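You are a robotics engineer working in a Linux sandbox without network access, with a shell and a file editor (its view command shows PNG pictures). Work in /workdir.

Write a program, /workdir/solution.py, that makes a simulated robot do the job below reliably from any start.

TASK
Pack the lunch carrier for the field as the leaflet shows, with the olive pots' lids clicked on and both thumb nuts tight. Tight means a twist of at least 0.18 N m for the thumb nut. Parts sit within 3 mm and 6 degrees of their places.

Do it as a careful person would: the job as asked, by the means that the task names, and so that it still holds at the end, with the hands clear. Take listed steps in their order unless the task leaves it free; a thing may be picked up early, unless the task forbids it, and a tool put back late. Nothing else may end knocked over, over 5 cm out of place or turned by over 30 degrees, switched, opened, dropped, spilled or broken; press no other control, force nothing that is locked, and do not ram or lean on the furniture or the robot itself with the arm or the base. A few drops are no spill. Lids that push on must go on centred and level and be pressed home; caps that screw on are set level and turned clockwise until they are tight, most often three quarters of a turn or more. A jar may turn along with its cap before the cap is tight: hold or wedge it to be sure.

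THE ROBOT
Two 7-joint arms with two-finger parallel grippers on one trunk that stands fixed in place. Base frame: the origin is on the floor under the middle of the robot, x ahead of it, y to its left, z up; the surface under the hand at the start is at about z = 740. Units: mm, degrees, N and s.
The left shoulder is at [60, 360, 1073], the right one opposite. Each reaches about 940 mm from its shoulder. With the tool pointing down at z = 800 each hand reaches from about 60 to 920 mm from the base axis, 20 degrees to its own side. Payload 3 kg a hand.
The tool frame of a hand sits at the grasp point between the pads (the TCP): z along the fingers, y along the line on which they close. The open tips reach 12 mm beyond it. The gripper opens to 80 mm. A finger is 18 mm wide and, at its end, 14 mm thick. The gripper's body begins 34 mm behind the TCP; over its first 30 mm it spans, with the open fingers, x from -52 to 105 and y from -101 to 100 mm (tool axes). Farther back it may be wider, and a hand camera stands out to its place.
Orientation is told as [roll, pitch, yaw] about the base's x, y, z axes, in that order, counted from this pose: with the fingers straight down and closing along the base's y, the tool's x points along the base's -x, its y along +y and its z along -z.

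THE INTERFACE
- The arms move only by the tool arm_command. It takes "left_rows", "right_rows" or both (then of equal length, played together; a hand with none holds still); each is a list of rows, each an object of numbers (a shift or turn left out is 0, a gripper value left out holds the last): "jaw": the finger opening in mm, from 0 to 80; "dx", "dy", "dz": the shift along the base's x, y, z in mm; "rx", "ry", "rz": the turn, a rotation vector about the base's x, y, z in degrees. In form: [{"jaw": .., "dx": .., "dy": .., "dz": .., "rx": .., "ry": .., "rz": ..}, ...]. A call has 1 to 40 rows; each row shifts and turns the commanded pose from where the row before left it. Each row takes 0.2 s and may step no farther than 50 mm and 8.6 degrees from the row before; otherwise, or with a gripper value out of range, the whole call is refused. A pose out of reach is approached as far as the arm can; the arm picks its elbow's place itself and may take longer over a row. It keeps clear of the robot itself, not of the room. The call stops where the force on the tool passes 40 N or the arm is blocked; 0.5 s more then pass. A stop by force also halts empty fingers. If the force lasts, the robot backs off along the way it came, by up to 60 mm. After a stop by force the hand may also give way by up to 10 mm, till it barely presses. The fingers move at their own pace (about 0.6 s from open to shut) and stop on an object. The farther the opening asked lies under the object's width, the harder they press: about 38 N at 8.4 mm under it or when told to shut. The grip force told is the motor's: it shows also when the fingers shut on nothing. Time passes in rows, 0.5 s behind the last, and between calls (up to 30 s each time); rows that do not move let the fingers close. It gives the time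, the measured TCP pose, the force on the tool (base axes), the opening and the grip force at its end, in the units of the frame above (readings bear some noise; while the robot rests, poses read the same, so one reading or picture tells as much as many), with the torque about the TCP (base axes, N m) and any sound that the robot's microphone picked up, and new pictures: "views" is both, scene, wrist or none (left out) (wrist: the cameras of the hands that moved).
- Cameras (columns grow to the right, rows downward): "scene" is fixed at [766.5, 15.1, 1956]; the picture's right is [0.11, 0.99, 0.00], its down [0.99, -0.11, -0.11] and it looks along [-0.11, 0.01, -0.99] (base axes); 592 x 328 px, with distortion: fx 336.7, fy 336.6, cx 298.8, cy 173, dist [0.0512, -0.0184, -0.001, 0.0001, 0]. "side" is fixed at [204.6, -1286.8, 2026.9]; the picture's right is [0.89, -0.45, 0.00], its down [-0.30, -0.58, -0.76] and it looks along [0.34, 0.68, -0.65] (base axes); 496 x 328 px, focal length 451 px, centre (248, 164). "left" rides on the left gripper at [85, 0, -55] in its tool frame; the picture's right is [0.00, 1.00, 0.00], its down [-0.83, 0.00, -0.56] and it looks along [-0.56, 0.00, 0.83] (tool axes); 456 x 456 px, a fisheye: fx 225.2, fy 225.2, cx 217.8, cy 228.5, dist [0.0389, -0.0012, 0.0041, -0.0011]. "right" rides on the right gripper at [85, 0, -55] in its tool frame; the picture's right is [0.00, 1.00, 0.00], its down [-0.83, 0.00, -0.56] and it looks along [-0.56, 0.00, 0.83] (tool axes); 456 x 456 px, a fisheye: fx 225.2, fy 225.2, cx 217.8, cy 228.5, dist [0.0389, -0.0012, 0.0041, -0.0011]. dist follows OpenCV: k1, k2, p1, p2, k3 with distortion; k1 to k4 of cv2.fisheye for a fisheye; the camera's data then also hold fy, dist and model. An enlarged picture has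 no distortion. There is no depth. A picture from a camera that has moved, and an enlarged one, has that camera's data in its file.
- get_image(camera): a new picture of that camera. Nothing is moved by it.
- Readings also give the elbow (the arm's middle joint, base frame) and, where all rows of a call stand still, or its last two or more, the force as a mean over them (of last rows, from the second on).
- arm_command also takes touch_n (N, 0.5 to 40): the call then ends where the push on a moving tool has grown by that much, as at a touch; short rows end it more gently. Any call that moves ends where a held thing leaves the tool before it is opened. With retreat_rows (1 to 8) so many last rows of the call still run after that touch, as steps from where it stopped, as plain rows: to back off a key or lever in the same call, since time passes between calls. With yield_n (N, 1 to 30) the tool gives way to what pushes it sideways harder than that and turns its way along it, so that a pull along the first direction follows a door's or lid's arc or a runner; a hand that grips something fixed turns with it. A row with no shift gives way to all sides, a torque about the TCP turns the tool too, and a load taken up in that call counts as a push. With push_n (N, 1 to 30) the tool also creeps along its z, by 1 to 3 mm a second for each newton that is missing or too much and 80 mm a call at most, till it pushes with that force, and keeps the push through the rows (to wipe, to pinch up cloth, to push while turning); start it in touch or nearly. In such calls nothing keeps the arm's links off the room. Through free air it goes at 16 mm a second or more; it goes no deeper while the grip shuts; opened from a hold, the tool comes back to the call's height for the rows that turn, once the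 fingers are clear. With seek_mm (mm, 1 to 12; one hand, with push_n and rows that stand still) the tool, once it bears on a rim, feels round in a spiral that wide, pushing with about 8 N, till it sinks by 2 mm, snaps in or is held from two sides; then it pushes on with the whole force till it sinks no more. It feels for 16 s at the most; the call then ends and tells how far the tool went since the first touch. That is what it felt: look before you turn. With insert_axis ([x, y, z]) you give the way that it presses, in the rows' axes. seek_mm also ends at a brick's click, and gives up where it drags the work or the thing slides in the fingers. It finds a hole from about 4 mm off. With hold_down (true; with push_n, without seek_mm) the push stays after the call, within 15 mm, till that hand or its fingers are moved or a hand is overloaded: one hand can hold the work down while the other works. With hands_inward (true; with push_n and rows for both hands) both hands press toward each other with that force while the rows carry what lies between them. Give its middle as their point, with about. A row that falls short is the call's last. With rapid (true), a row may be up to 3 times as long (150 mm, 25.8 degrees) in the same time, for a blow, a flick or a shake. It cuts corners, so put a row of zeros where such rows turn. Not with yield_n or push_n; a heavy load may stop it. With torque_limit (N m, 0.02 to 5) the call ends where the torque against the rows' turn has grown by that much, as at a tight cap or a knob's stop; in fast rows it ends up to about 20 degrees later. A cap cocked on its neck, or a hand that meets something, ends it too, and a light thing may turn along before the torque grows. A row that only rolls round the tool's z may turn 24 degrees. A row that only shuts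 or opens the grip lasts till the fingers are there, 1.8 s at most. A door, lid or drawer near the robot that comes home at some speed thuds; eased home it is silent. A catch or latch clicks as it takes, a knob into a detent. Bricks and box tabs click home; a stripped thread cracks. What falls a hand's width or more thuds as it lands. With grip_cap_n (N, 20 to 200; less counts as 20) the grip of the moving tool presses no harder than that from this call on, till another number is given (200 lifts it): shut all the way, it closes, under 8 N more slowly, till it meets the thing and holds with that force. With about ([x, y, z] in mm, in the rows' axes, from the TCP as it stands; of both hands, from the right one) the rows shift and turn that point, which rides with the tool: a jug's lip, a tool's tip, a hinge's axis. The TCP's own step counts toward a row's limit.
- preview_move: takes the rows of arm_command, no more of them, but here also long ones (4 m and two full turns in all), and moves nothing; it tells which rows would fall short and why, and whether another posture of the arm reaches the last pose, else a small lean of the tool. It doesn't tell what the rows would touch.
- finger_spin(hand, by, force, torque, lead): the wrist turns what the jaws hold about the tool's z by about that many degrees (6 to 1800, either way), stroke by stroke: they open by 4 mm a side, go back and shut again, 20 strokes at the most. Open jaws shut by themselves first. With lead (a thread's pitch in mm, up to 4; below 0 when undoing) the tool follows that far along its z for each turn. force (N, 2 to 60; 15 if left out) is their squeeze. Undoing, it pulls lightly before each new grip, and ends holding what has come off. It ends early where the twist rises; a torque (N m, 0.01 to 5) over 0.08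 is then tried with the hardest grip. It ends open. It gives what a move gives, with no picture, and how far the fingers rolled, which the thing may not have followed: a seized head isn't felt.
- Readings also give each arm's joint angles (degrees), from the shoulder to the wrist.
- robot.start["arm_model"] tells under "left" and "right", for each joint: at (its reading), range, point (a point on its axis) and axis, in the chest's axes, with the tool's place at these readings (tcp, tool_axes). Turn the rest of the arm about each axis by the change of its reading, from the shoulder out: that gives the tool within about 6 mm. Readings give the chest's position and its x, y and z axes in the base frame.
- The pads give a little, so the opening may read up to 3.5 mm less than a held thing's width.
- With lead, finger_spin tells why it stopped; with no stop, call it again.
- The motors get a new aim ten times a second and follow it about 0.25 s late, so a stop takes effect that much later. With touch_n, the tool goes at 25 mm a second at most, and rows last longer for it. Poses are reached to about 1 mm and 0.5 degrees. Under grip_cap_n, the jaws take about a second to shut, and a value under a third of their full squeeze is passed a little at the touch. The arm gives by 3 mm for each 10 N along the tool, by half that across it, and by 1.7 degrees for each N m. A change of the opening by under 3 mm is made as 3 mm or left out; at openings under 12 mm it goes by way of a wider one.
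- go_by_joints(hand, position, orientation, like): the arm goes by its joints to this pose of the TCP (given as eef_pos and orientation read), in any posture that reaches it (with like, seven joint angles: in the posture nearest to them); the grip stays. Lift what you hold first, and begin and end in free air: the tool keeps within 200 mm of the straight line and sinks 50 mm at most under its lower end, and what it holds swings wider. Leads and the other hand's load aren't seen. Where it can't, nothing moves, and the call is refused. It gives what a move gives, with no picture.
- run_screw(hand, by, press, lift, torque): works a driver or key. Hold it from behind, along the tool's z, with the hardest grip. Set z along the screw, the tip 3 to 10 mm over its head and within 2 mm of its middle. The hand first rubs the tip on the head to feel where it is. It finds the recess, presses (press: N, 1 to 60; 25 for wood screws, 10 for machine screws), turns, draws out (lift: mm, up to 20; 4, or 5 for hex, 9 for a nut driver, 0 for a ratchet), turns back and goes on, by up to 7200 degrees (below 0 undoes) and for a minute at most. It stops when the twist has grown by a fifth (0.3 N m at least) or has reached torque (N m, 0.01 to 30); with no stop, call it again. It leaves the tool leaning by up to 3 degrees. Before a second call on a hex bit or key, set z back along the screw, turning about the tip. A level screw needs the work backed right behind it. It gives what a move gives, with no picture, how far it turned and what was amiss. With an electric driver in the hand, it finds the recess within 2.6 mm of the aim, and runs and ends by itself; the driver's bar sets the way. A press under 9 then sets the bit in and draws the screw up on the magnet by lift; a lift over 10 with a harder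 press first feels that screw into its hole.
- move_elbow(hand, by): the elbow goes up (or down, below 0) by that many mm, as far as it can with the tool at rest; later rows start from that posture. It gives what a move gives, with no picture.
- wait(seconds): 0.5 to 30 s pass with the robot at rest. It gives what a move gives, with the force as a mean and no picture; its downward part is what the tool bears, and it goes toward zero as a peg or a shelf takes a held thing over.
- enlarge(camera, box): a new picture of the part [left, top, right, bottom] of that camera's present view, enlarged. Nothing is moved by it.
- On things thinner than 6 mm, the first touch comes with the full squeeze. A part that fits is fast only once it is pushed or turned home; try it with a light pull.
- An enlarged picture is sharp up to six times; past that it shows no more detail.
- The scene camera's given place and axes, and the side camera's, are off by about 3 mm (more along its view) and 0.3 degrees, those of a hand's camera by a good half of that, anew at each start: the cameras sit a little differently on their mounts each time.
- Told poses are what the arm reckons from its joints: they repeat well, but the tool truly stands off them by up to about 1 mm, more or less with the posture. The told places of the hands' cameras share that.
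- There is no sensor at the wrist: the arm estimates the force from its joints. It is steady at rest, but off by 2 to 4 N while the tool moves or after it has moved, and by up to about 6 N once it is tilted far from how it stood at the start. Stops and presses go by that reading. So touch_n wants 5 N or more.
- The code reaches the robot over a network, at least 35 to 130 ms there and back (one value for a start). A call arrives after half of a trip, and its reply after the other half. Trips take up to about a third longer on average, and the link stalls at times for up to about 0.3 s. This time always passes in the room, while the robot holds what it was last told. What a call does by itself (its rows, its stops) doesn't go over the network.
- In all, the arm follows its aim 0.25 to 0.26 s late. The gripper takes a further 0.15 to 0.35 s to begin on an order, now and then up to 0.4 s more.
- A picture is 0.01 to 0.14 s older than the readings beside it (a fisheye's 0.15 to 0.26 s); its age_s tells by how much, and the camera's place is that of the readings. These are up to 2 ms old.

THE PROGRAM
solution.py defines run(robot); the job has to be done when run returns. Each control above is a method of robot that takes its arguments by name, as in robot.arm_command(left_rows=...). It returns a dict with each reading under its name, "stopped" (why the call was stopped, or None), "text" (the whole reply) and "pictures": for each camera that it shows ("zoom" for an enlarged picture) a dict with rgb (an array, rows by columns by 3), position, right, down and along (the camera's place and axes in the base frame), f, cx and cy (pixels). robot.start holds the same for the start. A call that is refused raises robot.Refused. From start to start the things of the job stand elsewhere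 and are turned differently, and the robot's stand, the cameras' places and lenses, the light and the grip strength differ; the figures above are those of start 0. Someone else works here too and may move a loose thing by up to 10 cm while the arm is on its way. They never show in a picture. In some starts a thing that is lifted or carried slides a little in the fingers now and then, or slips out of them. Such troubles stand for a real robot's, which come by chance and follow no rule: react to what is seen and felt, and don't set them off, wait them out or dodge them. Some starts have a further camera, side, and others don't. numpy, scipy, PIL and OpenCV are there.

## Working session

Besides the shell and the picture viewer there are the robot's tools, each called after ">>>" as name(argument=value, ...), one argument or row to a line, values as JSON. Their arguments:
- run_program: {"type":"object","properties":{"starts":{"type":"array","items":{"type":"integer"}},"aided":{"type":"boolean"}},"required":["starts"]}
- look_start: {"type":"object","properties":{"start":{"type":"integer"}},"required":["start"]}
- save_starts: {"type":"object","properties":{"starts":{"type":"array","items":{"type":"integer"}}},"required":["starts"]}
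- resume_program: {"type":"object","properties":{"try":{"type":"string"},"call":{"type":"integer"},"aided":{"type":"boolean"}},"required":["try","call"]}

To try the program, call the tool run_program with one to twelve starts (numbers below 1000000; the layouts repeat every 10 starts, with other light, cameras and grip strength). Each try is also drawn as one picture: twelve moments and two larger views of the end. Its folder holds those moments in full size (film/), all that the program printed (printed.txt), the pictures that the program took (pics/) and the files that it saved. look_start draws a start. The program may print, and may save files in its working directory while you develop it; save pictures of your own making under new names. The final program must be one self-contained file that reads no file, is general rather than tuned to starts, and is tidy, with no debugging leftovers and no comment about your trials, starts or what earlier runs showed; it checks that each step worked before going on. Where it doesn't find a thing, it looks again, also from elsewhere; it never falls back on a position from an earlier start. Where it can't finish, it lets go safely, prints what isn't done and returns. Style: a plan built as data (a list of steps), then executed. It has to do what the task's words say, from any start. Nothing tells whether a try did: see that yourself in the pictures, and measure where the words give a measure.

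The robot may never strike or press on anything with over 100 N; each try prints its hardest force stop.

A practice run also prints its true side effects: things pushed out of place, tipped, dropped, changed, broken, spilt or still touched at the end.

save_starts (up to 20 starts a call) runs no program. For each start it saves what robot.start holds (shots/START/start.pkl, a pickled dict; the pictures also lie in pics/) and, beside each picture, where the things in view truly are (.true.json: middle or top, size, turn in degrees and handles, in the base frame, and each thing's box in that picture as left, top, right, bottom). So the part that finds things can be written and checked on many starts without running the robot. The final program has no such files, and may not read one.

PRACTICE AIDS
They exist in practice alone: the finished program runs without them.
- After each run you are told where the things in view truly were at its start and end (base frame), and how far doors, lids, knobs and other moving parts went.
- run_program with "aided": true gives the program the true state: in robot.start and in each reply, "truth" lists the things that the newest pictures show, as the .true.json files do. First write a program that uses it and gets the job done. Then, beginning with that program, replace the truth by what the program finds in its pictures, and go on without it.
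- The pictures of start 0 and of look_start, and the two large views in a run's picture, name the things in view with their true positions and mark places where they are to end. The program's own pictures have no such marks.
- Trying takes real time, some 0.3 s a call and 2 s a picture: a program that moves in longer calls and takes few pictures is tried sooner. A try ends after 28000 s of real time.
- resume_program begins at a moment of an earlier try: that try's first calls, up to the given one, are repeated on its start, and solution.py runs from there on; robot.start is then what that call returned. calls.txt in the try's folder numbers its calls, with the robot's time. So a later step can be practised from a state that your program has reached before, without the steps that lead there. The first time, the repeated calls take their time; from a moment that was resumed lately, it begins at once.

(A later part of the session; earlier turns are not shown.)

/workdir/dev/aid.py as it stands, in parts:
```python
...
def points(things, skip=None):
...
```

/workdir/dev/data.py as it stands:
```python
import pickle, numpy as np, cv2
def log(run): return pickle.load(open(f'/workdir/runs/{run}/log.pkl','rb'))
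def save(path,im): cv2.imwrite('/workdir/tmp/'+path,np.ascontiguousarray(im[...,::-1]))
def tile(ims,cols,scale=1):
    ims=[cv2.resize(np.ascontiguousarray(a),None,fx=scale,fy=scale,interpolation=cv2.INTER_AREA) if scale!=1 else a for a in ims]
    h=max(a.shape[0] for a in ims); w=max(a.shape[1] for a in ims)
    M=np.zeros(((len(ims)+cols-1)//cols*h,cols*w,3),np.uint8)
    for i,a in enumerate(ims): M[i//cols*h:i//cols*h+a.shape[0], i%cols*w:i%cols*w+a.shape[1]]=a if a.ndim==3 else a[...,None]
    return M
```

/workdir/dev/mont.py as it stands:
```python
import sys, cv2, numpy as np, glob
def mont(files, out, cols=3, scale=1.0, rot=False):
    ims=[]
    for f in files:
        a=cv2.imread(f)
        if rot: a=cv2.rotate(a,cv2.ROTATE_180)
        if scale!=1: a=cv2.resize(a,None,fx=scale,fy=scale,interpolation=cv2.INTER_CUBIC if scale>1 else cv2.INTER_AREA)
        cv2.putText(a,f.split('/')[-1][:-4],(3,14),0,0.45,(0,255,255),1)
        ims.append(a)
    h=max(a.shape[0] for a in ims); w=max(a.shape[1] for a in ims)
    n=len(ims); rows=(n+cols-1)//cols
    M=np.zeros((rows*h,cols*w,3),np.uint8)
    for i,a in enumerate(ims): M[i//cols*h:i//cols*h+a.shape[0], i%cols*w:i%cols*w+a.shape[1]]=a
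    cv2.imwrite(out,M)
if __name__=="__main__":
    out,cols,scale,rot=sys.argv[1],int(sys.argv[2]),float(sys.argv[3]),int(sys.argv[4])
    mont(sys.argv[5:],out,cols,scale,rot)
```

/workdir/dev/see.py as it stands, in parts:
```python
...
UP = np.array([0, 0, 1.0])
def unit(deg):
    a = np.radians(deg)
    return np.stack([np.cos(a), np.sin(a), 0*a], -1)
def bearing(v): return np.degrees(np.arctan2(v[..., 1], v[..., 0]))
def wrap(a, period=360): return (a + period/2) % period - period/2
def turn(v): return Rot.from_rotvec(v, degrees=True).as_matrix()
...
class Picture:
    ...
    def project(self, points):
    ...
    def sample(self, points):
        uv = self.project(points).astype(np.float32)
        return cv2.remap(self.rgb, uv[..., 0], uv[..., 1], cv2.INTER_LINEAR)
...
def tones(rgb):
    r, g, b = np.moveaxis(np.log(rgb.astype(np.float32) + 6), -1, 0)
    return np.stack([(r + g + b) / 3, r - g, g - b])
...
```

```bash
cd /workdir/runs && python3 ../dev/mont.py ../tmp/a.png 4 0.85 0 011_start10/pics/{016_left,042_zoom,048_left,112_zoom,126_right}.png 012_start10/pics/{156_zoom,158_right,184_zoom,194_zoom,200_right,231_zoom}.png 013_start10/pics/271_left.png && python3 ../dev/mont.py ../tmp/b.png 4 0.85 0 014_start10/pics/{296_zoom,302_right,307_zoom,317_zoom,322_right,329_zoom}.png 015_start10/pics/{340_left,345_zoom,348_zoom,354_zoom,366_zoom,369_zoom}.png
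```

```text
(no output)
```

View /workdir/tmp/a.png

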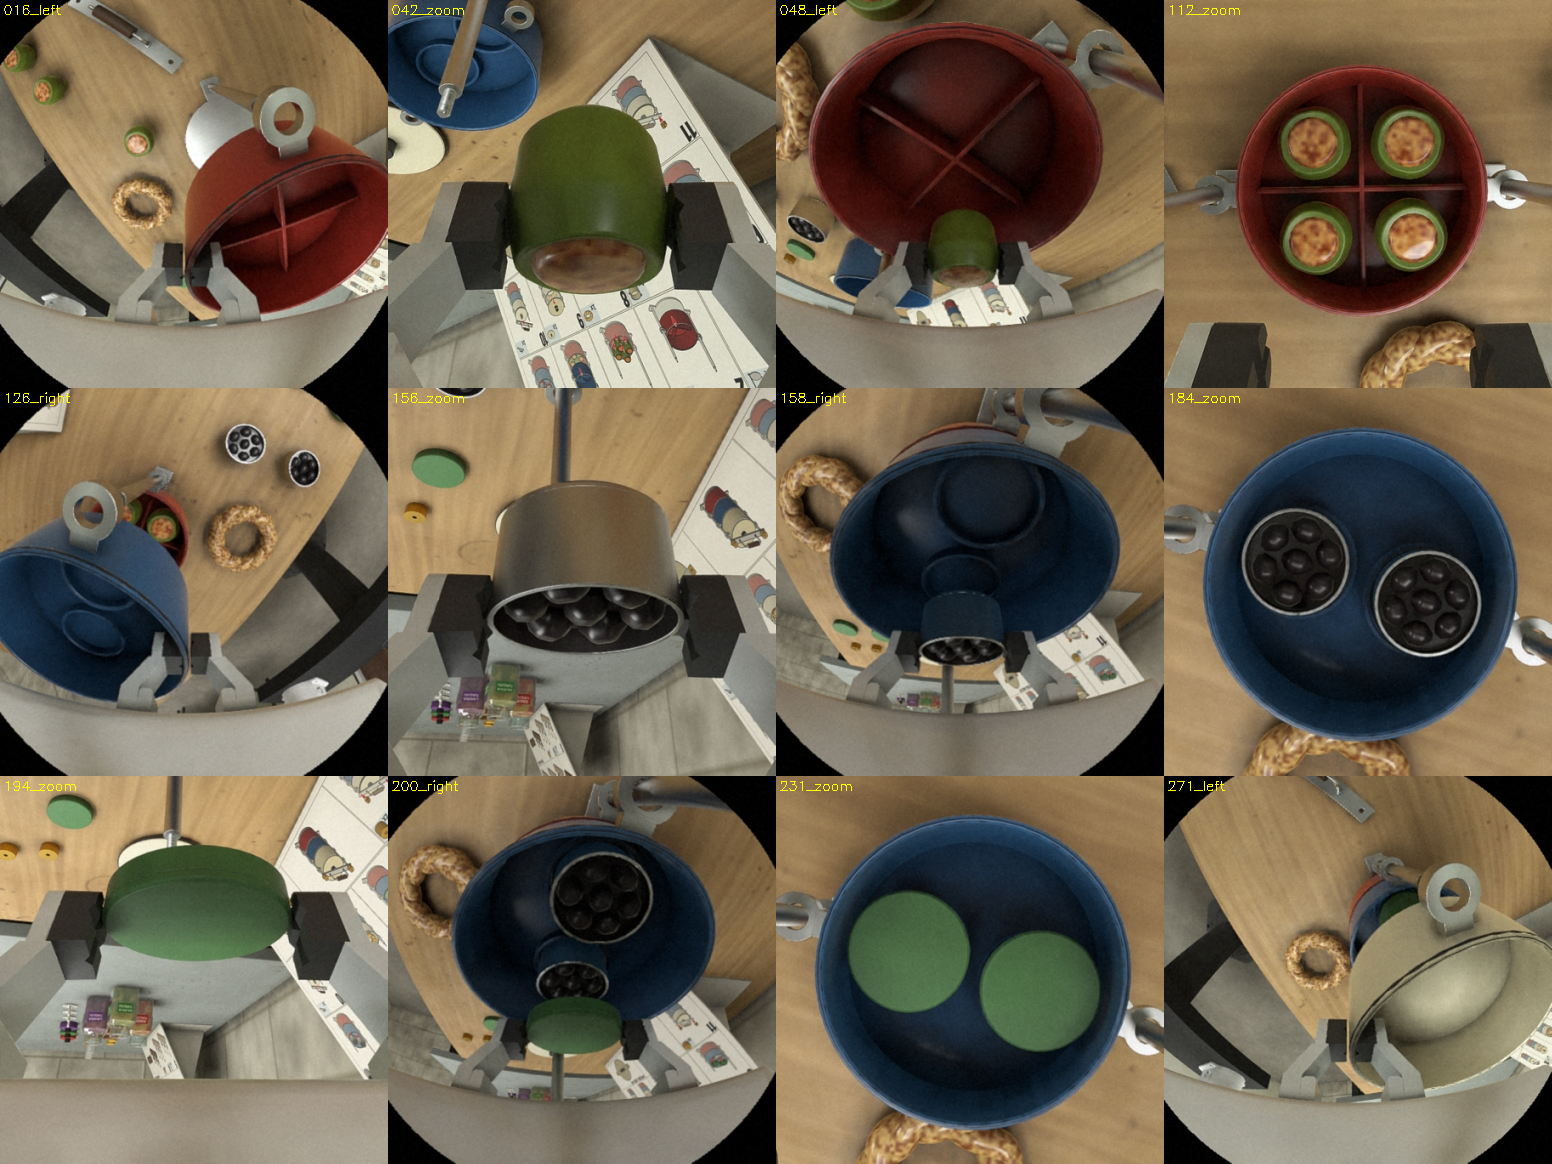

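View /workdir/tmp/b.png

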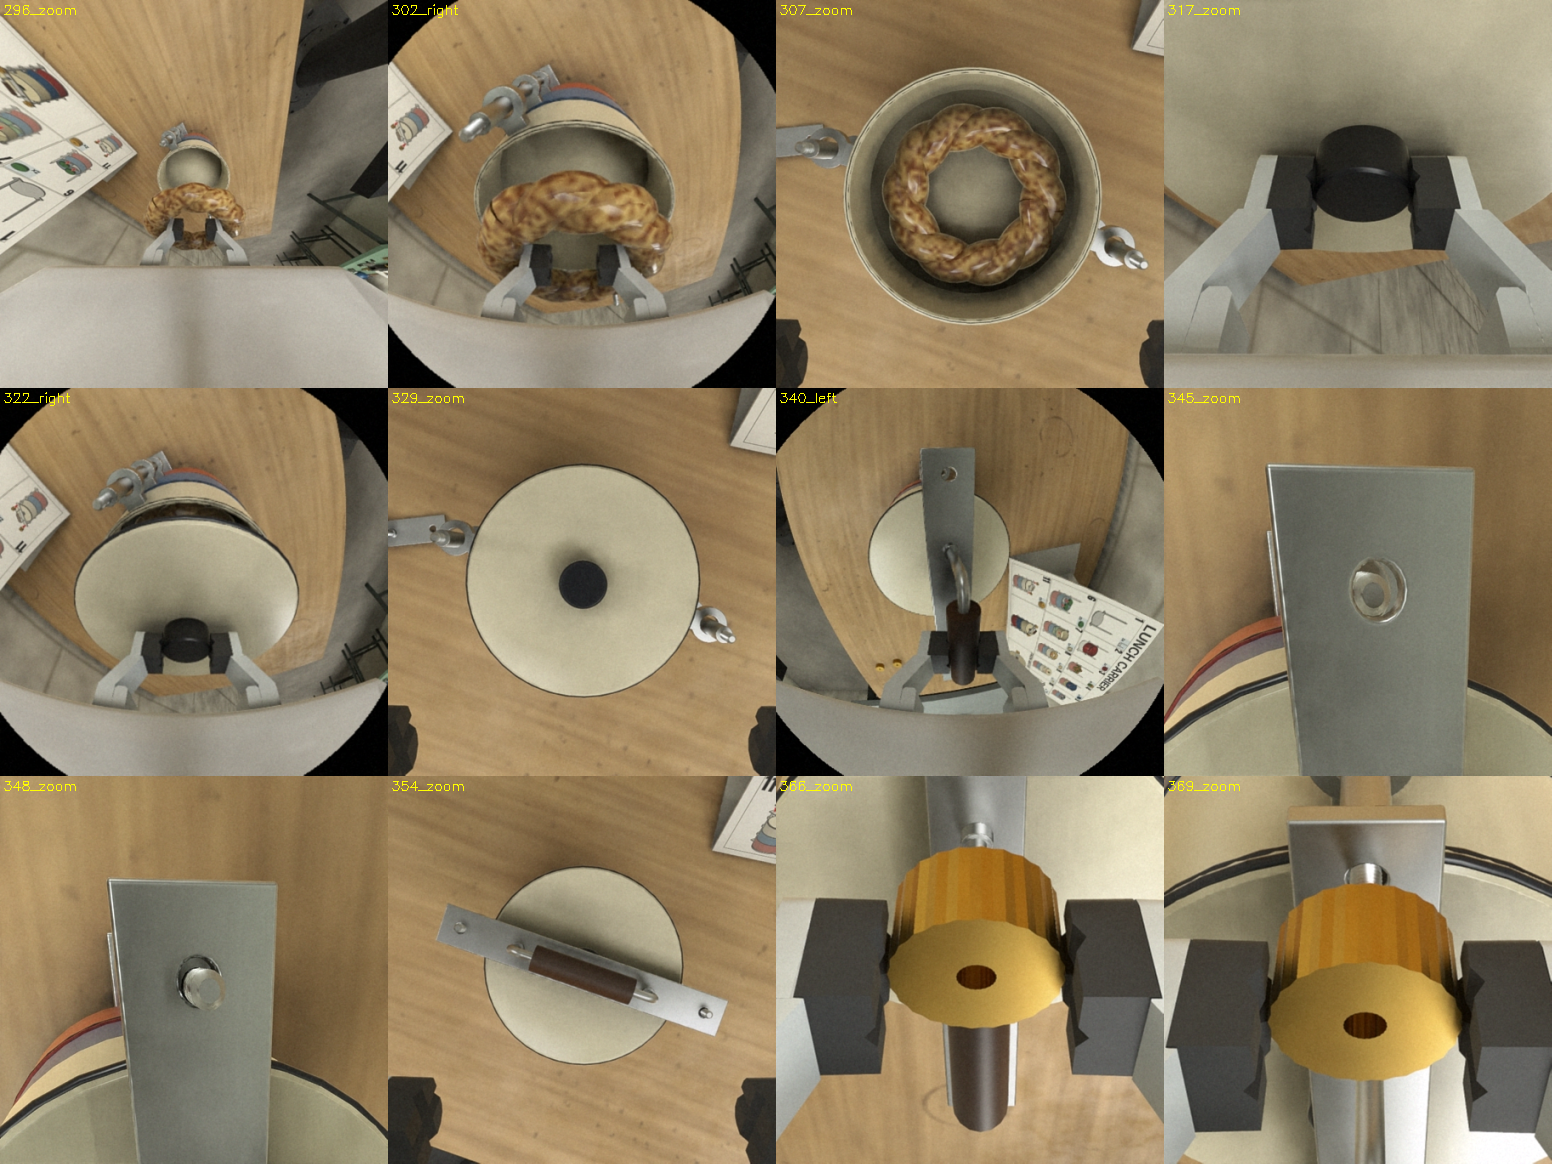

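```bash
cd /workdir && cat > tmp/v.py <<'E'
import sys; sys.path.insert(0,'/workdir/dev')
from data import *; from see import *
ims=[]
for n in range(10):
    for e in log(f'018_start{n}'):
        if e['tag']=='stud':
            P=Picture(e['pic']); s=np.arange(-9,9,0.1)
            c=np.stack(np.broadcast_arrays(e['p'][0]+s[:,None],e['p'][1]+s,930.0),-1)
            ims.append(P.sample(c))
save('a.png',tile(ims,7))
E
python3 tmp/v.py
```

```text
(no output)
```

View /workdir/tmp/a.png

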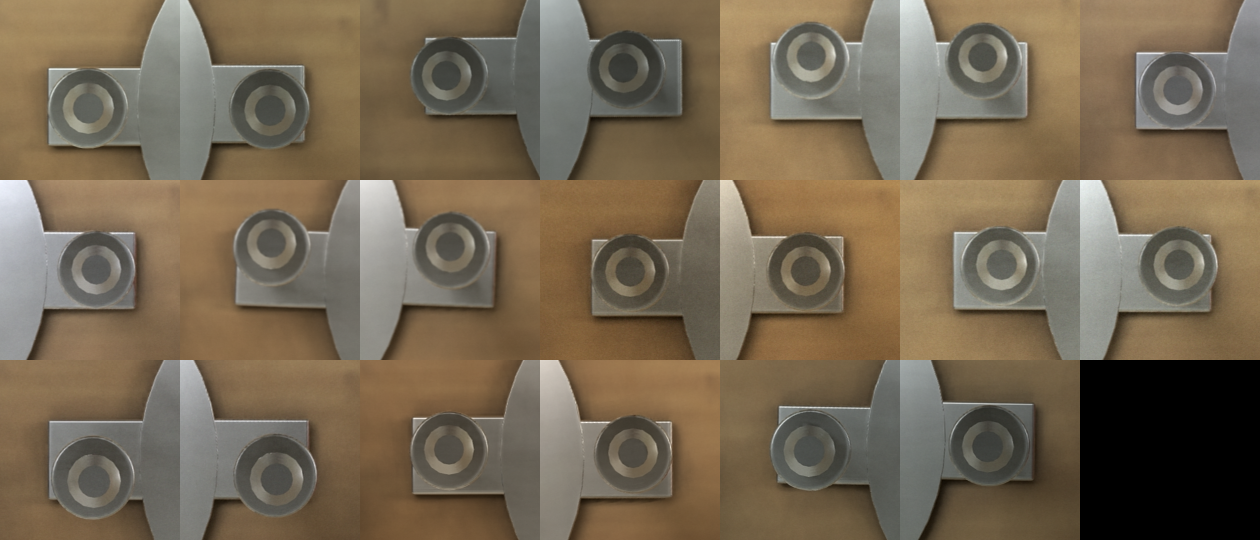

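```bash
cd /workdir/runs && for r in 016 017; do sed -n '/^def run/,$p' ${r}_start10/solution.py; cut -c1-420 ${r}_start10/printed.txt; done; sed -n '/^def run/,$p' 015_start10/solution.py; sed -n '/^def run/,$p' 012_start10/solution.py; grep -n -i "snap\|press" 012_start10/printed.txt 013_start10/printed.txt | cut -c1-220
```

```text
def run(robot):
    L, R = Arm(robot,"left"), Arm(robot,"right")
    for by in (90, 360, 900, 900):
        R.take(robot.finger_spin(hand="right", by=by, force=15, torque=0.26, lead=0.8)); R.show("spin"); print(R.last["stopped"], [k for k in R.last if not k.startswith(("left","right","chest"))])
        tr(robot.get_image(camera="right"))
spin       [786.4 -71.9 943.1] [-0.1, -0.1, 0.0] F [-0.5  0.1 -0.5] T [0.01, 0.03, 0.17] gap 38.7 0.1 t 569.1 ['fingers rolled: 90.0', 'strokes: 2']
None ['stopped', 'text', 'clock', 'stops so far', 'fingers rolled', 'strokes', 'truth', 'pictures']
     {'name': 'carrier frame', 'centre': [786.0, 7.0, 835.0], 'yaw': -89.0, 'tilt': 0, 'foot_top_z': [740.0, 930.0]}
     {'name': 'carrier handle', 'centre': [785.0, 7.0, 938.0], 'yaw': -89.0, 'tilt': 0, 'foot_top_z': [918.0, 959.0]}
     {'name': 'thumb nut', 'centre': [787.0, -72.0, 933.0], 'yaw': -157.0, 'tilt': 0, 'foot_top_z': [926.0, 939.0]}
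spin       [787.2 -71.5 941.9] [-0.4, -0.5, 0.0] F [-1.9  0.9 -0.6] T [-0.19, -0.25, 0.11] gap 38.7 0.1 t 598.5 ['fingers rolled: 360.0', 'strokes: 3']
None ['stopped', 'text', 'clock', 'stops so far', 'fingers rolled', 'strokes', 'truth', 'pictures']
     {'name': 'carrier frame', 'centre': [786.0, 7.0, 835.0], 'yaw': -88.0, 'tilt': 0, 'foot_top_z': [740.0, 930.0]}
     {'name': 'carrier handle', 'centre': [785.0, 7.0, 938.0], 'yaw': -88.0, 'tilt': 0, 'foot_top_z': [918.0, 959.0]}
     {'name': 'thumb nut', 'centre': [788.0, -72.0, 932.0], 'yaw': -157.0, 'tilt': 0, 'foot_top_z': [925.0, 938.0]}
spin       [787.7 -72.2 940.6] [-0.9, -0.3, -0.5] F [-0.4  0.6 -0.6] T [-0.08, 0.09, 0.07] gap 38.7 0.1 t 661.5 ['fingers rolled: 900.0', 'strokes: 6']
None ['stopped', 'text', 'clock', 'stops so far', 'fingers rolled', 'strokes', 'truth', 'pictures']
     {'name': 'carrier frame', 'centre': [786.0, 6.0, 835.0], 'yaw': -88.0, 'tilt': 0, 'foot_top_z': [740.0, 930.0]}
     {'name': 'carrier handle', 'centre': [786.0, 7.0, 938.0], 'yaw': -88.0, 'tilt': 0, 'foot_top_z': [918.0, 959.0]}
     {'name': 'thumb nut', 'centre': [789.0, -73.0, 930.0], 'yaw': 22.0, 'tilt': 0, 'foot_top_z': [923.0, 936.0]}
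spin       [788.7 -73.1 938.9] [-1.0, 0.7, 83.2] F [-0.7  1.4 -0.1] T [-0.08, 0.1, 0.23] gap 38.7 0.2 t 730.9 ['fingers rolled: 804.0', 'strokes: 7']
the twist at the wrist rose to the torque asked for ['stopped', 'text', 'clock', 'stops so far', 'fingers rolled', 'strokes', 'truth', 'pictures']
     {'name': 'carrier frame', 'centre': [787.0, 5.0, 835.0], 'yaw': -88.0, 'tilt': 0, 'foot_top_z': [740.0, 930.0]}
     {'name': 'carrier handle', 'centre': [786.0, 6.0, 938.0], 'yaw': -88.0, 'tilt': 0, 'foot_top_z': [918.0, 959.0]}
     {'name': 'thumb nut', 'centre': [789.0, -74.0, 928.0], 'yaw': -73.0, 'tilt': 0, 'foot_top_z': [922.0, 935.0]}
def run(robot):
    L, R = Arm(robot,"left"), Arm(robot,"right")
    R.jaw(0, grip_cap_n=200); R.show("grip")
    for d in [2]*6 + [4]*3 + [-4]*12:
        R.rows([{"rz": d}, {"dx":0.0}, {"dx":0.0}]); print(d, R.last["right_orientation"], R.last["right_ft_torque"], R.last["right_wrist_force"], R.gap, R.last.get("heard"))
    tr(robot.get_image(camera="right"))
grip       [788.7 -73.3 938.9] [-1.0, 0.7, 83.2] F [-0.7  1.4  0.1] T [-0.08, 0.11, 0.2] gap 24.3 36.0 t 732.4 
2 [-0.9, 0.7, 84.5] [-0.1, 0.14, -0.17] [0.1, 2.0, -1.3] 24.3 None
2 [-0.8, 0.6, 86.6] [-0.11, 0.09, -0.27] [-0.9, 1.9, 0.4] 24.3 None
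2 [-0.9, 0.7, 88.8] [0.03, 0.1, -0.21] [0.5, 2.1, 0.2] 24.6 None
2 [-0.8, 0.6, 90.7] [-0.01, 0.04, -0.33] [-0.4, 1.9, 0.8] 24.6 None
2 [-0.8, 0.6, 92.6] [0.04, -0.23, -0.29] [-3.0, 2.8, 1.1] 24.3 None
2 [-0.8, 0.8, 94.7] [-0.32, -0.19, -0.12] [-3.0, 2.7, 1.4] 24.6 None
4 [-0.8, 0.8, 99.1] [0.01, -0.34, -0.1] [-2.4, 0.8, 1.2] 24.6 None
4 [-0.8, 0.8, 103.0] [-0.03, -0.04, 0.0] [-1.3, -0.2, 1.0] 24.6 None
4 [-0.7, 0.8, 107.1] [-0.12, -0.11, 0.23] [-1.3, 1.7, -0.2] 24.3 None
-4 [-0.9, 0.6, 103.3] [-0.1, -0.18, 0.11] [-1.3, 0.7, -0.2] 24.3 None
-4 [-0.8, 0.6, 99.5] [-0.06, -0.08, 0.2] [-1.8, 0.0, 0.1] 24.3 None
-4 [-0.8, 0.6, 95.6] [-0.19, -0.15, 0.27] [-1.1, 1.1, -0.6] 24.3 None
-4 [-0.9, 0.8, 91.6] [-0.02, -0.05, 0.41] [-0.2, 0.6, -1.0] 24.3 None
-4 [-0.8, 0.9, 87.7] [-0.04, -0.07, 0.56] [-1.5, 0.4, -1.8] 24.3 None
-4 [-0.8, 0.7, 83.9] [-0.19, -0.01, 0.39] [-0.6, -0.2, -0.6] 24.3 None
-4 [-0.9, 0.8, 79.6] [-0.06, 0.17, 0.37] [-1.7, 1.4, -0.8] 24.6 None
-4 [-0.8, 0.6, 76.0] [-0.03, -0.1, 0.46] [-5.0, 2.2, -1.4] 24.6 None
-4 [-0.8, 0.6, 71.5] [-0.21, 0.06, 0.25] [-2.0, 2.8, -0.5] 24.6 None
-4 [-1.0, 0.6, 67.7] [0.05, -0.13, 0.33] [-3.0, 2.7, -0.2] 24.6 None
-4 [-0.8, 0.6, 64.0] [-0.25, -0.26, 0.33] [-7.0, 4.1, 0.5] 24.6 None
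-4 [-0.9, 0.4, 59.8] [-0.19, 0.13, 0.18] [-3.3, 4.3, -0.4] 24.6 None
     carrier frame [810.0, 3.0, 835.0] -106.0
     thumb nut [789.0, -73.0, 928.0] -96.0
def run(robot):
    L, R = Arm(robot,"left"), Arm(robot,"right")
    T = truth(robot, ("frame","cream","cover","bread")); F = one(T,"frame"); H = one(T,"handle")
    y0 = wrap(H["yaw"]+90, 180) - 90; y1 = wrap(F["yaw"]+90, 180) - 90
    p0 = at(H["p"], 740+34); p1 = at(F["p"], 918+34)
    R0 = turn(12*unit(y0)) @ attitude(y0); R1 = turn(12*unit(y1)) @ attitude(y1); print(R1)
    p0 = p0 - 4*R0[:,2]; p1 = p1 - 4*R1[:,2]
    L.go(at(p0, 990), R0, jaw=30); L.go(p0 + 30*UP); L.go(p0, step=12, hold=1); L.settle()
    L.jaw(0, grip_cap_n=200); L.show("grip"); L.go(at(p0, 1000)); L.go(at(p1, 1000), R1, hold=3, views="wrist")
    L.go(p1 + 17*UP, step=10, hold=3); L.settle(); L.zoom(at(F["p"], 930) - 79*unit(y1), 22)
    for k in range(9):
        r = L.go(p1 + 4*UP + (0 if k == 0 else 1.2*unit(100*k)), step=2, touch_n=5); L.show("in")
        if not r["stopped"]: break
        L.by([0,0,2])
    L.go(p1 - 4*UP, step=1, touch_n=6); L.show("seated"); print("   left over", L.p - p1); L.zoom(at(F["p"], 930) - 79*unit(y1), 22)
    L.jaw(25); L.go(at(p1, 1000)); park(L)
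    R.view(at(C:=F["p"],920), 240, attitude(200,30), jaw=80); R.zoom(at(C,920), 105); park(R)
    T = truth(robot, ("frame","cover","handle","nut")); F = one(T,"frame"); N = one(T,"nut")
    S = at(F["p"], 930) + 79*unit(F["yaw"])
    p0 = N["p"] + 15*UP; p1 = S + 15*UP; M = attitude(90)
    R.go(at(p0, 900), M, jaw=40); R.go(p0 + 30*UP); R.go(p0, step=12, hold=1); R.settle(); R.jaw(0, grip_cap_n=25); R.show("grip")
    R.go(at(p0, 990)); R.go(at(p1, 990), hold=3); R.zoom(R.p + [0,0,-8], 25); R.go(p1 + 5*UP, step=15, hold=3); R.settle(); R.zoom(R.p + [0,0,-15], 25)
    R.go(p1 - 8*UP, step=1, touch_n=5); R.show("touch"); print("   left over", R.p - p1); R.zoom(R.p + [0,0,-15], 25)
def run(robot):
    L, R = Arm(robot,"left"), Arm(robot,"right")
    R.by([0,0,0.5]); R.by([-5,-22,0], step=4, hold=2); R.show("drag"); R.jaw(14); R.go(at(R.aim[0], 990), step=30); park(R)
    T = truth(robot, ("frame","red","blue")); F = one(T,"frame"); C = one(T,"blue")["p"]
    for o, a in zip(every(T,"pot"), (0, 180)):
        move_round(R, T, o, at(C, 802) + 31.5*unit(F["yaw"]+a), 20, 48, (-15,-12,-8,0,8,12,15), (-4,0,4))
    R.view(at(C,830), 240, attitude(200,30), jaw=80); R.zoom(at(C,830), 80)
    park(R); T = truth(robot, ("frame","blue","pot"))
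    for o, q in zip(every(T,"pot lid"), every(T,"pot")):
        move_round(R, T, o, q["p"] + 25*UP, 3.5, 55, (-15,-12,-8,0,8,12,15), (-4,0,4), press=True)
    R.view(at(C,830), 240, attitude(200,30), jaw=80); R.zoom(at(C,830), 80)
    park(R); T = truth(robot, ("frame","blue","pot","pot lid"))
012_start10/printed.txt:33:pressed    [773.  -28.9 838.5] [0.4, -12.1, -75.3] F [-2.2 -0.2  5.7] T [-0.11, 0.22, 0.16] gap 54.0 17.3 t 299.7 ['stops so far: 1, the hardest at 45 N']
012_start10/printed.txt:45:pressed    [771.5  22.8 841.9] [0.6, -8.1, 80.0] F [-3.5 -2.1  5.8] T [0.14, 0.02, 0.29] gap 53.7 21.3 t 333.6 ['stops so far: 1, the hardest at 45 N']
013_start10/printed.txt:4:press      [774.7 -32.2 846.1] [0.0, 4.7, 120.1] F [-2.3  0.7  2.8] T [-0.08, -0.08, 0.1] gap 0.0 20.2 t 358.9 
013_start10/printed.txt:6:press      [774.8 -32.2 846. ] [0.0, 4.7, 120.1] F [-3.1  0.4  4.5] T [-0.07, -0.05, 0.11] gap 0.0 20.0 t 359.9 
013_start10/printed.txt:8:press      [774.9 -32.  846. ] [0.0, 4.7, 120.1] F [-3.7  0.   6.1] T [-0.06, -0.04, 0.11] gap 0.0 19.9 t 361.0 
013_start10/printed.txt:10:press      [774.9 -32.1 845.8] [-0.2, 4.6, 120.1] F [-3.2  1.1  9. ] T [-0.04, -0.03, 0.11] gap 0.0 19.3 t 362.1 
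013_start10/printed.txt:12:press      [775.1 -32.1 845.8] [-0.2, 4.6, 120.1] F [-3.7  0.8 10.6] T [-0.02, -0.02, 0.11] gap 0.0 19.9 t 363.1 
013_start10/printed.txt:14:press      [775.2 -32.  845.5] [-0.2, 4.6, 120.1] F [-4.6  0.3 12.2] T [-0.02, 0.01, 0.11] gap 0.0 19.7 t 364.2 
013_start10/printed.txt:18:press      [770.2  27.4 845.9] [0.0, -5.2, 55.1] F [-2.   0.4  6.7] T [-0.06, -0.04, 0.02] gap 0.0 19.9 t 373.2 
013_start10/printed.txt:20:press      [770.2  27.6 845.6] [-0.1, -5.2, 55.1] F [-1.9 -0.4  9.5] T [-0.07, -0.03, 0.03] gap 0.0 20.2 t 374.3 
013_start10/printed.txt:22:press      [770.1  27.8 845.1] [-0.1, -5.2, 55.1] F [-2.5 -0.6 10.7] T [-0.09, -0.07, 0.02] gap 0.0 19.6 t 375.3 
013_start10/printed.txt:24:press      [769.9  27.7 844.7] [-0.1, -5.3, 55.1] F [-1.   0.5 11.9] T [0.0, 0.03, 0.0] gap 0.0 20.4 t 376.4 ['heard: snap']
013_start10/printed.txt:26:press      [770.2  27.9 844.7] [-0.1, -5.3, 55.1] F [-2.7 -1.  14. ] T [-0.04, 0.06, -0.01] gap 0.0 20.1 t 377.4 
013_start10/printed.txt:28:press      [770.3  27.9 844.6] [-0.2, -5.3, 55.1] F [-1.6  0.3 15.4] T [-0.02, 0.06, 0.0] gap 0.0 19.9 t 378.5 
```

```bash
cd /workdir && cat > dev/fit.py <<'E'
from see import *
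from scipy.ndimage import gaussian_filter1d
import itertools
def rings(*circles, x=0.0):
    return np.concatenate([r * unit(np.arange(0, 360, 5.0)) + [x, 0, h] for r, h in circles])
def box(length, width, low, high):
    return np.array(list(itertools.product((-length/2, length/2), (-width/2, width/2), (low, high))))
SHADES = {"light": lambda l, rg, gb: l, "dark": lambda l, rg, gb: -l, "red": lambda l, rg, gb: rg,
          "cool": lambda l, rg, gb: -rg - gb, "warm": lambda l, rg, gb: rg + gb, "yellow": lambda l, rg, gb: gb,
          "green": lambda l, rg, gb: np.minimum(-rg, gb), "crust": lambda l, rg, gb: gb + l, "hole": lambda l, rg, gb: -gb - l}
def silhouette(points, eye, count):
    ahead = points.mean(0) - eye
    plane = np.linalg.svd(ahead[None])[2][1:]
    flat = (points - eye) @ plane.T / ((points - eye) @ ahead)[:, None] * (ahead @ ahead)
    loop = points[cv2.convexHull(flat.astype(np.float32), returnPoints=False)[:, 0]]
    sides = np.roll(loop, -1, 0) - loop
    ends = np.cumsum(np.linalg.norm(sides, axis=1))
    s = (np.arange(count) + 0.5) / count * ends[-1]
    i = np.searchsorted(ends, s)
    along = sides[i] / np.linalg.norm(sides[i], axis=1, keepdims=True)
    p = loop[i] + sides[i] - along * (ends[i] - s)[:, None]
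    n = np.cross(along, p - eye)
    n /= np.linalg.norm(n, axis=1, keepdims=True)
    return p, n * np.sign(((p - points.mean(0)) * n).sum(1, keepdims=True))
def edge_strength(picture, shade, p, n, offsets, blur):
    tone = tones(picture.sample(p[:, None] + n[:, None] * offsets[:, None]))
    sigma = blur / (offsets[1] - offsets[0])
    slope = lambda a: -2.5 * sigma * gaussian_filter1d(a, sigma, order=1)
    g = np.linalg.norm(slope(tone), axis=0) if shade == "any" else slope(SHADES[shade](*tone))
    return g / (abs(g) + 0.1) * picture.shows(p)[:, None]
def shows(self, p):
    uv = self.project(p)
    return ((uv > 6) & (uv < self.rgb.shape[0] - 6)).all(-1)
Picture.shows = shows
def fit(picture, outline, p, R, moves, reach, pivot=None, log=None):
    """moves: rows of (shift, turn in radians) per mm"""
    moves = np.array(moves, float)
    pivot = p if pivot is None else pivot
    pixel = 1 / np.linalg.norm(np.diff(picture.project(np.array([p, p + picture.axes[:, 0]])), axis=0))
    grid = np.array(list(itertools.product(np.linspace(-1, 1, {1: 41, 2: 25, 3: 15, 4: 9}[len(moves)]), repeat=len(moves))))
    while True:
        blur = max(reach / 10, pixel)
        offsets = np.linspace(-1, 1, 121) * (1.5 * reach + 3 * blur)
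        parts = [(shade, *silhouette(points @ R.T + p, picture.eye, count)) for shade, count, points in outline]
        strength = np.concatenate([edge_strength(picture, shade, q, n, offsets, blur) for shade, q, n in parts])
        q, n = (np.concatenate([part[k] for part in parts]) for k in (1, 2))
        shifts = reach * grid @ moves @ np.c_[n, np.cross(q - pivot, n)].T
        index = np.clip(np.rint(shifts / (offsets[1] - offsets[0])).astype(int) + 60, 0, 120)
        hits = strength[np.arange(len(q)), index]
        best = hits.sum(1).argmax()
        move = reach * grid[best] @ moves
        M = Rot.from_rotvec(move[3:]).as_matrix()
        p, R, pivot = M @ (p - pivot) + pivot + move[:3], M @ R, pivot + move[:3]
        if reach < 0.5:
            seen = picture.shows(q)
            if log is not None: log.update(q=q, n=n, hit=hits[best], seen=seen)
            return p, R, hits[best].sum() / max(seen.sum(), len(q) / 3)
        reach /= 2.5
FLAT = [[1,0,0,0,0,0],[0,1,0,0,0,0]]
SPIN = FLAT + [[0,0,0,0,0,1/79]]
def tin(shade):
    return [(shade, 120, rings((66.5, 52.5), (65, 0)))] + [e for x in (-79, 79) for e in (("cool", 24, rings((10, 45.5), x=x)), ("warm", 24, rings((5.8, 45.5), x=x)))]
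OUT = {"red": tin("red"), "blue": tin("cool"), "cream": tin("cool"),
  "frame": [("cool", 120, rings((64, 4), (64, 0)))],
  "stud": [("cool", 40, rings((1.45, 0))), ("warm", 40, rings((2.5, -1))), ("light", 40, rings((2.5, -1))), ("dark", 40, rings((1.45, 0)))],
  "pepper": [("green", 100, rings((16.5, 3), (20.3, 17), (20.3, 24), (18, 35))), ("red", 50, rings((13.3, 36)))],
  "pot": [("light", 80, rings((24, 28))), ("dark", 80, rings((22.7, 28)))],
  "pot lid": [("green", 100, rings((27.5, 9), (27.5, 0)))],
  "bread": [("crust", 120, rings((51.5, 12), (48, 20), (48, 4))), ("hole", 80, rings((28.5, 12)))],
  "cover": [("light", 120, rings((65.3, 6))), ("dark", 60, rings((12.5, 21), (12.5, 10)))],
  "nut": [("yellow", 80, rings((12.7, 13), (12.7, 0))), ("dark", 30, rings((2.6, 13)))],
  "handle": [("cool", 160, box(182, 24, 0, 4))] + [("warm", 16, rings((3.25, 4), x=x)) for x in (-79, 79)]}
def overlay(P, lg, size=456):
    im = cv2.resize(P.rgb, None, fx=size/456, fy=size/456, interpolation=cv2.INTER_CUBIC)
    for uv, h in zip((P.project(lg['q'])+0.5)*size/456-0.5, lg['hit']):
        if np.abs(uv).max() < 5000: cv2.circle(im, tuple(int(v) for v in np.rint(uv*8)), 6, (0,255,255) if h > 0.3 else (255,0,255), -1, cv2.LINE_AA, 3)
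    return im
E
cat > tmp/v.py <<'E'
import sys,time; sys.path.insert(0,'/workdir/dev')
from data import *; from fit import *
from collections import defaultdict
rng=np.random.default_rng(0); res=defaultdict(list); ims=[]; t0=time.time(); prof=defaultdict(list)
for n in range(10):
    for e in log(f'018_start{n}'):
        if e['tag'] not in('stud','look'): continue
        k=e.get('kind','stud'); P=Picture(e['pic']); yawed=k in('red','blue','cream','handle')
        out=[]
        for _ in range(3):
            lg={}; a=e.get('yaw',0)+(rng.uniform(-4,4) if yawed else 0)
            p,R,s=fit(P,OUT[k],e['p']+np.r_[rng.uniform(-4,4,2),0]*(0.7 if k=='stud' else 1.3),turn(a*UP),SPIN if yawed else FLAT,7 if k=='stud' else 10,log=lg)
            out.append([*(p-e['p'])[:2],wrap(bearing(R[:,0])-e.get('yaw',0),180),s])
        out=np.array(out); res[k].append(np.r_[out.mean(0),np.ptp(out[:,:3],axis=0).max()])
        if n==3 and k!='frame': ims.append(overlay(P,lg))
        # radial offsets of each contour
        for j,(shade,count,pts) in enumerate(OUT[k]):
            q,nn=silhouette(pts@R.T+p,P.eye,count); off=np.linspace(-3,3,121)
            pix=1/np.linalg.norm(np.diff(P.project(np.array([p,p+P.axes[:,0]])),axis=0))
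            st=edge_strength(P,shade,q,nn,off,pix).mean(0); m=abs(off)<(0.6 if k=='stud' else 2); prof[k,j].append((off[m][st[m].argmax()],st[m].max()))
print(time.time()-t0)
for k,v in res.items():
    v=np.array(v); print(f'{k:8s} err {np.hypot(v[:,0],v[:,1]).max():.1f} yaw {abs(v[:,2]).max():.1f} score {v[:,3].min():.2f}-{v[:,3].max():.2f} spread {np.sort(v[:,4])[-2:]}', [ (np.median(prof[k,j],0).round(2).tolist()) for j in range(len(OUT[k]))])
save('a.png',tile(ims[1:],4,0.9))
E
python3 tmp/v.py
```

```text
11.290145635604858
frame    err 4.2 yaw 0.0 score 0.37-0.71 spread [0.06 0.17] [[0.25, 0.68]]
stud     err 5.2 yaw 0.0 score 0.12-0.47 spread [ 8.93 11.34] [[-0.05, 0.37], [0.0, 0.15], [0.0, 0.75], [0.0, 0.66]]
red      err 5.0 yaw 0.5 score 0.53-0.74 spread [0.08 0.11] [[-1.35, 0.79], [0.88, 0.75], [-0.37, 0.78], [0.9, 0.7], [-0.47, 0.76]]
handle   err 3.6 yaw 0.5 score 0.68-0.77 spread [0.06 0.07] [[0.03, 0.76], [-0.5, 0.74], [-0.4, 0.65]]
pepper   err 3.9 yaw 0.0 score 0.36-0.61 spread [0.04 0.06] [[0.18, 0.54], [0.28, 0.79]]
cream    err 4.2 yaw 0.6 score 0.50-0.67 spread [0.11 0.11] [[-1.08, 0.65], [0.85, 0.67], [-0.4, 0.74], [0.88, 0.7], [-0.37, 0.79]]
bread    err 4.1 yaw 0.0 score 0.38-0.43 spread [0.13 0.13] [[0.03, 0.33], [-0.7, 0.6]]
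blue     err 4.1 yaw 0.4 score 0.46-0.73 spread [0.08 0.09] [[-1.4, 0.86], [0.3, 0.62], [-0.35, 0.8], [0.38, 0.57], [-0.57, 0.72]]
cover    err 3.8 yaw 0.0 score 0.54-0.88 spread [0.03 0.03] [[-0.25, 0.9], [0.4, 0.88]]
nut      err 3.7 yaw 0.0 score 0.74-0.79 spread [0.02 0.02] [[-0.25, 0.74], [-0.02, 0.96]]
pot lid  err 5.4 yaw 0.0 score 0.32-0.56 spread [2.06 2.59] [[-0.25, 0.37]]
pot      err 4.0 yaw 0.0 score 0.72-0.89 spread [0.02 0.04] [[-0.25, 0.86], [-0.3, 0.94]]
```

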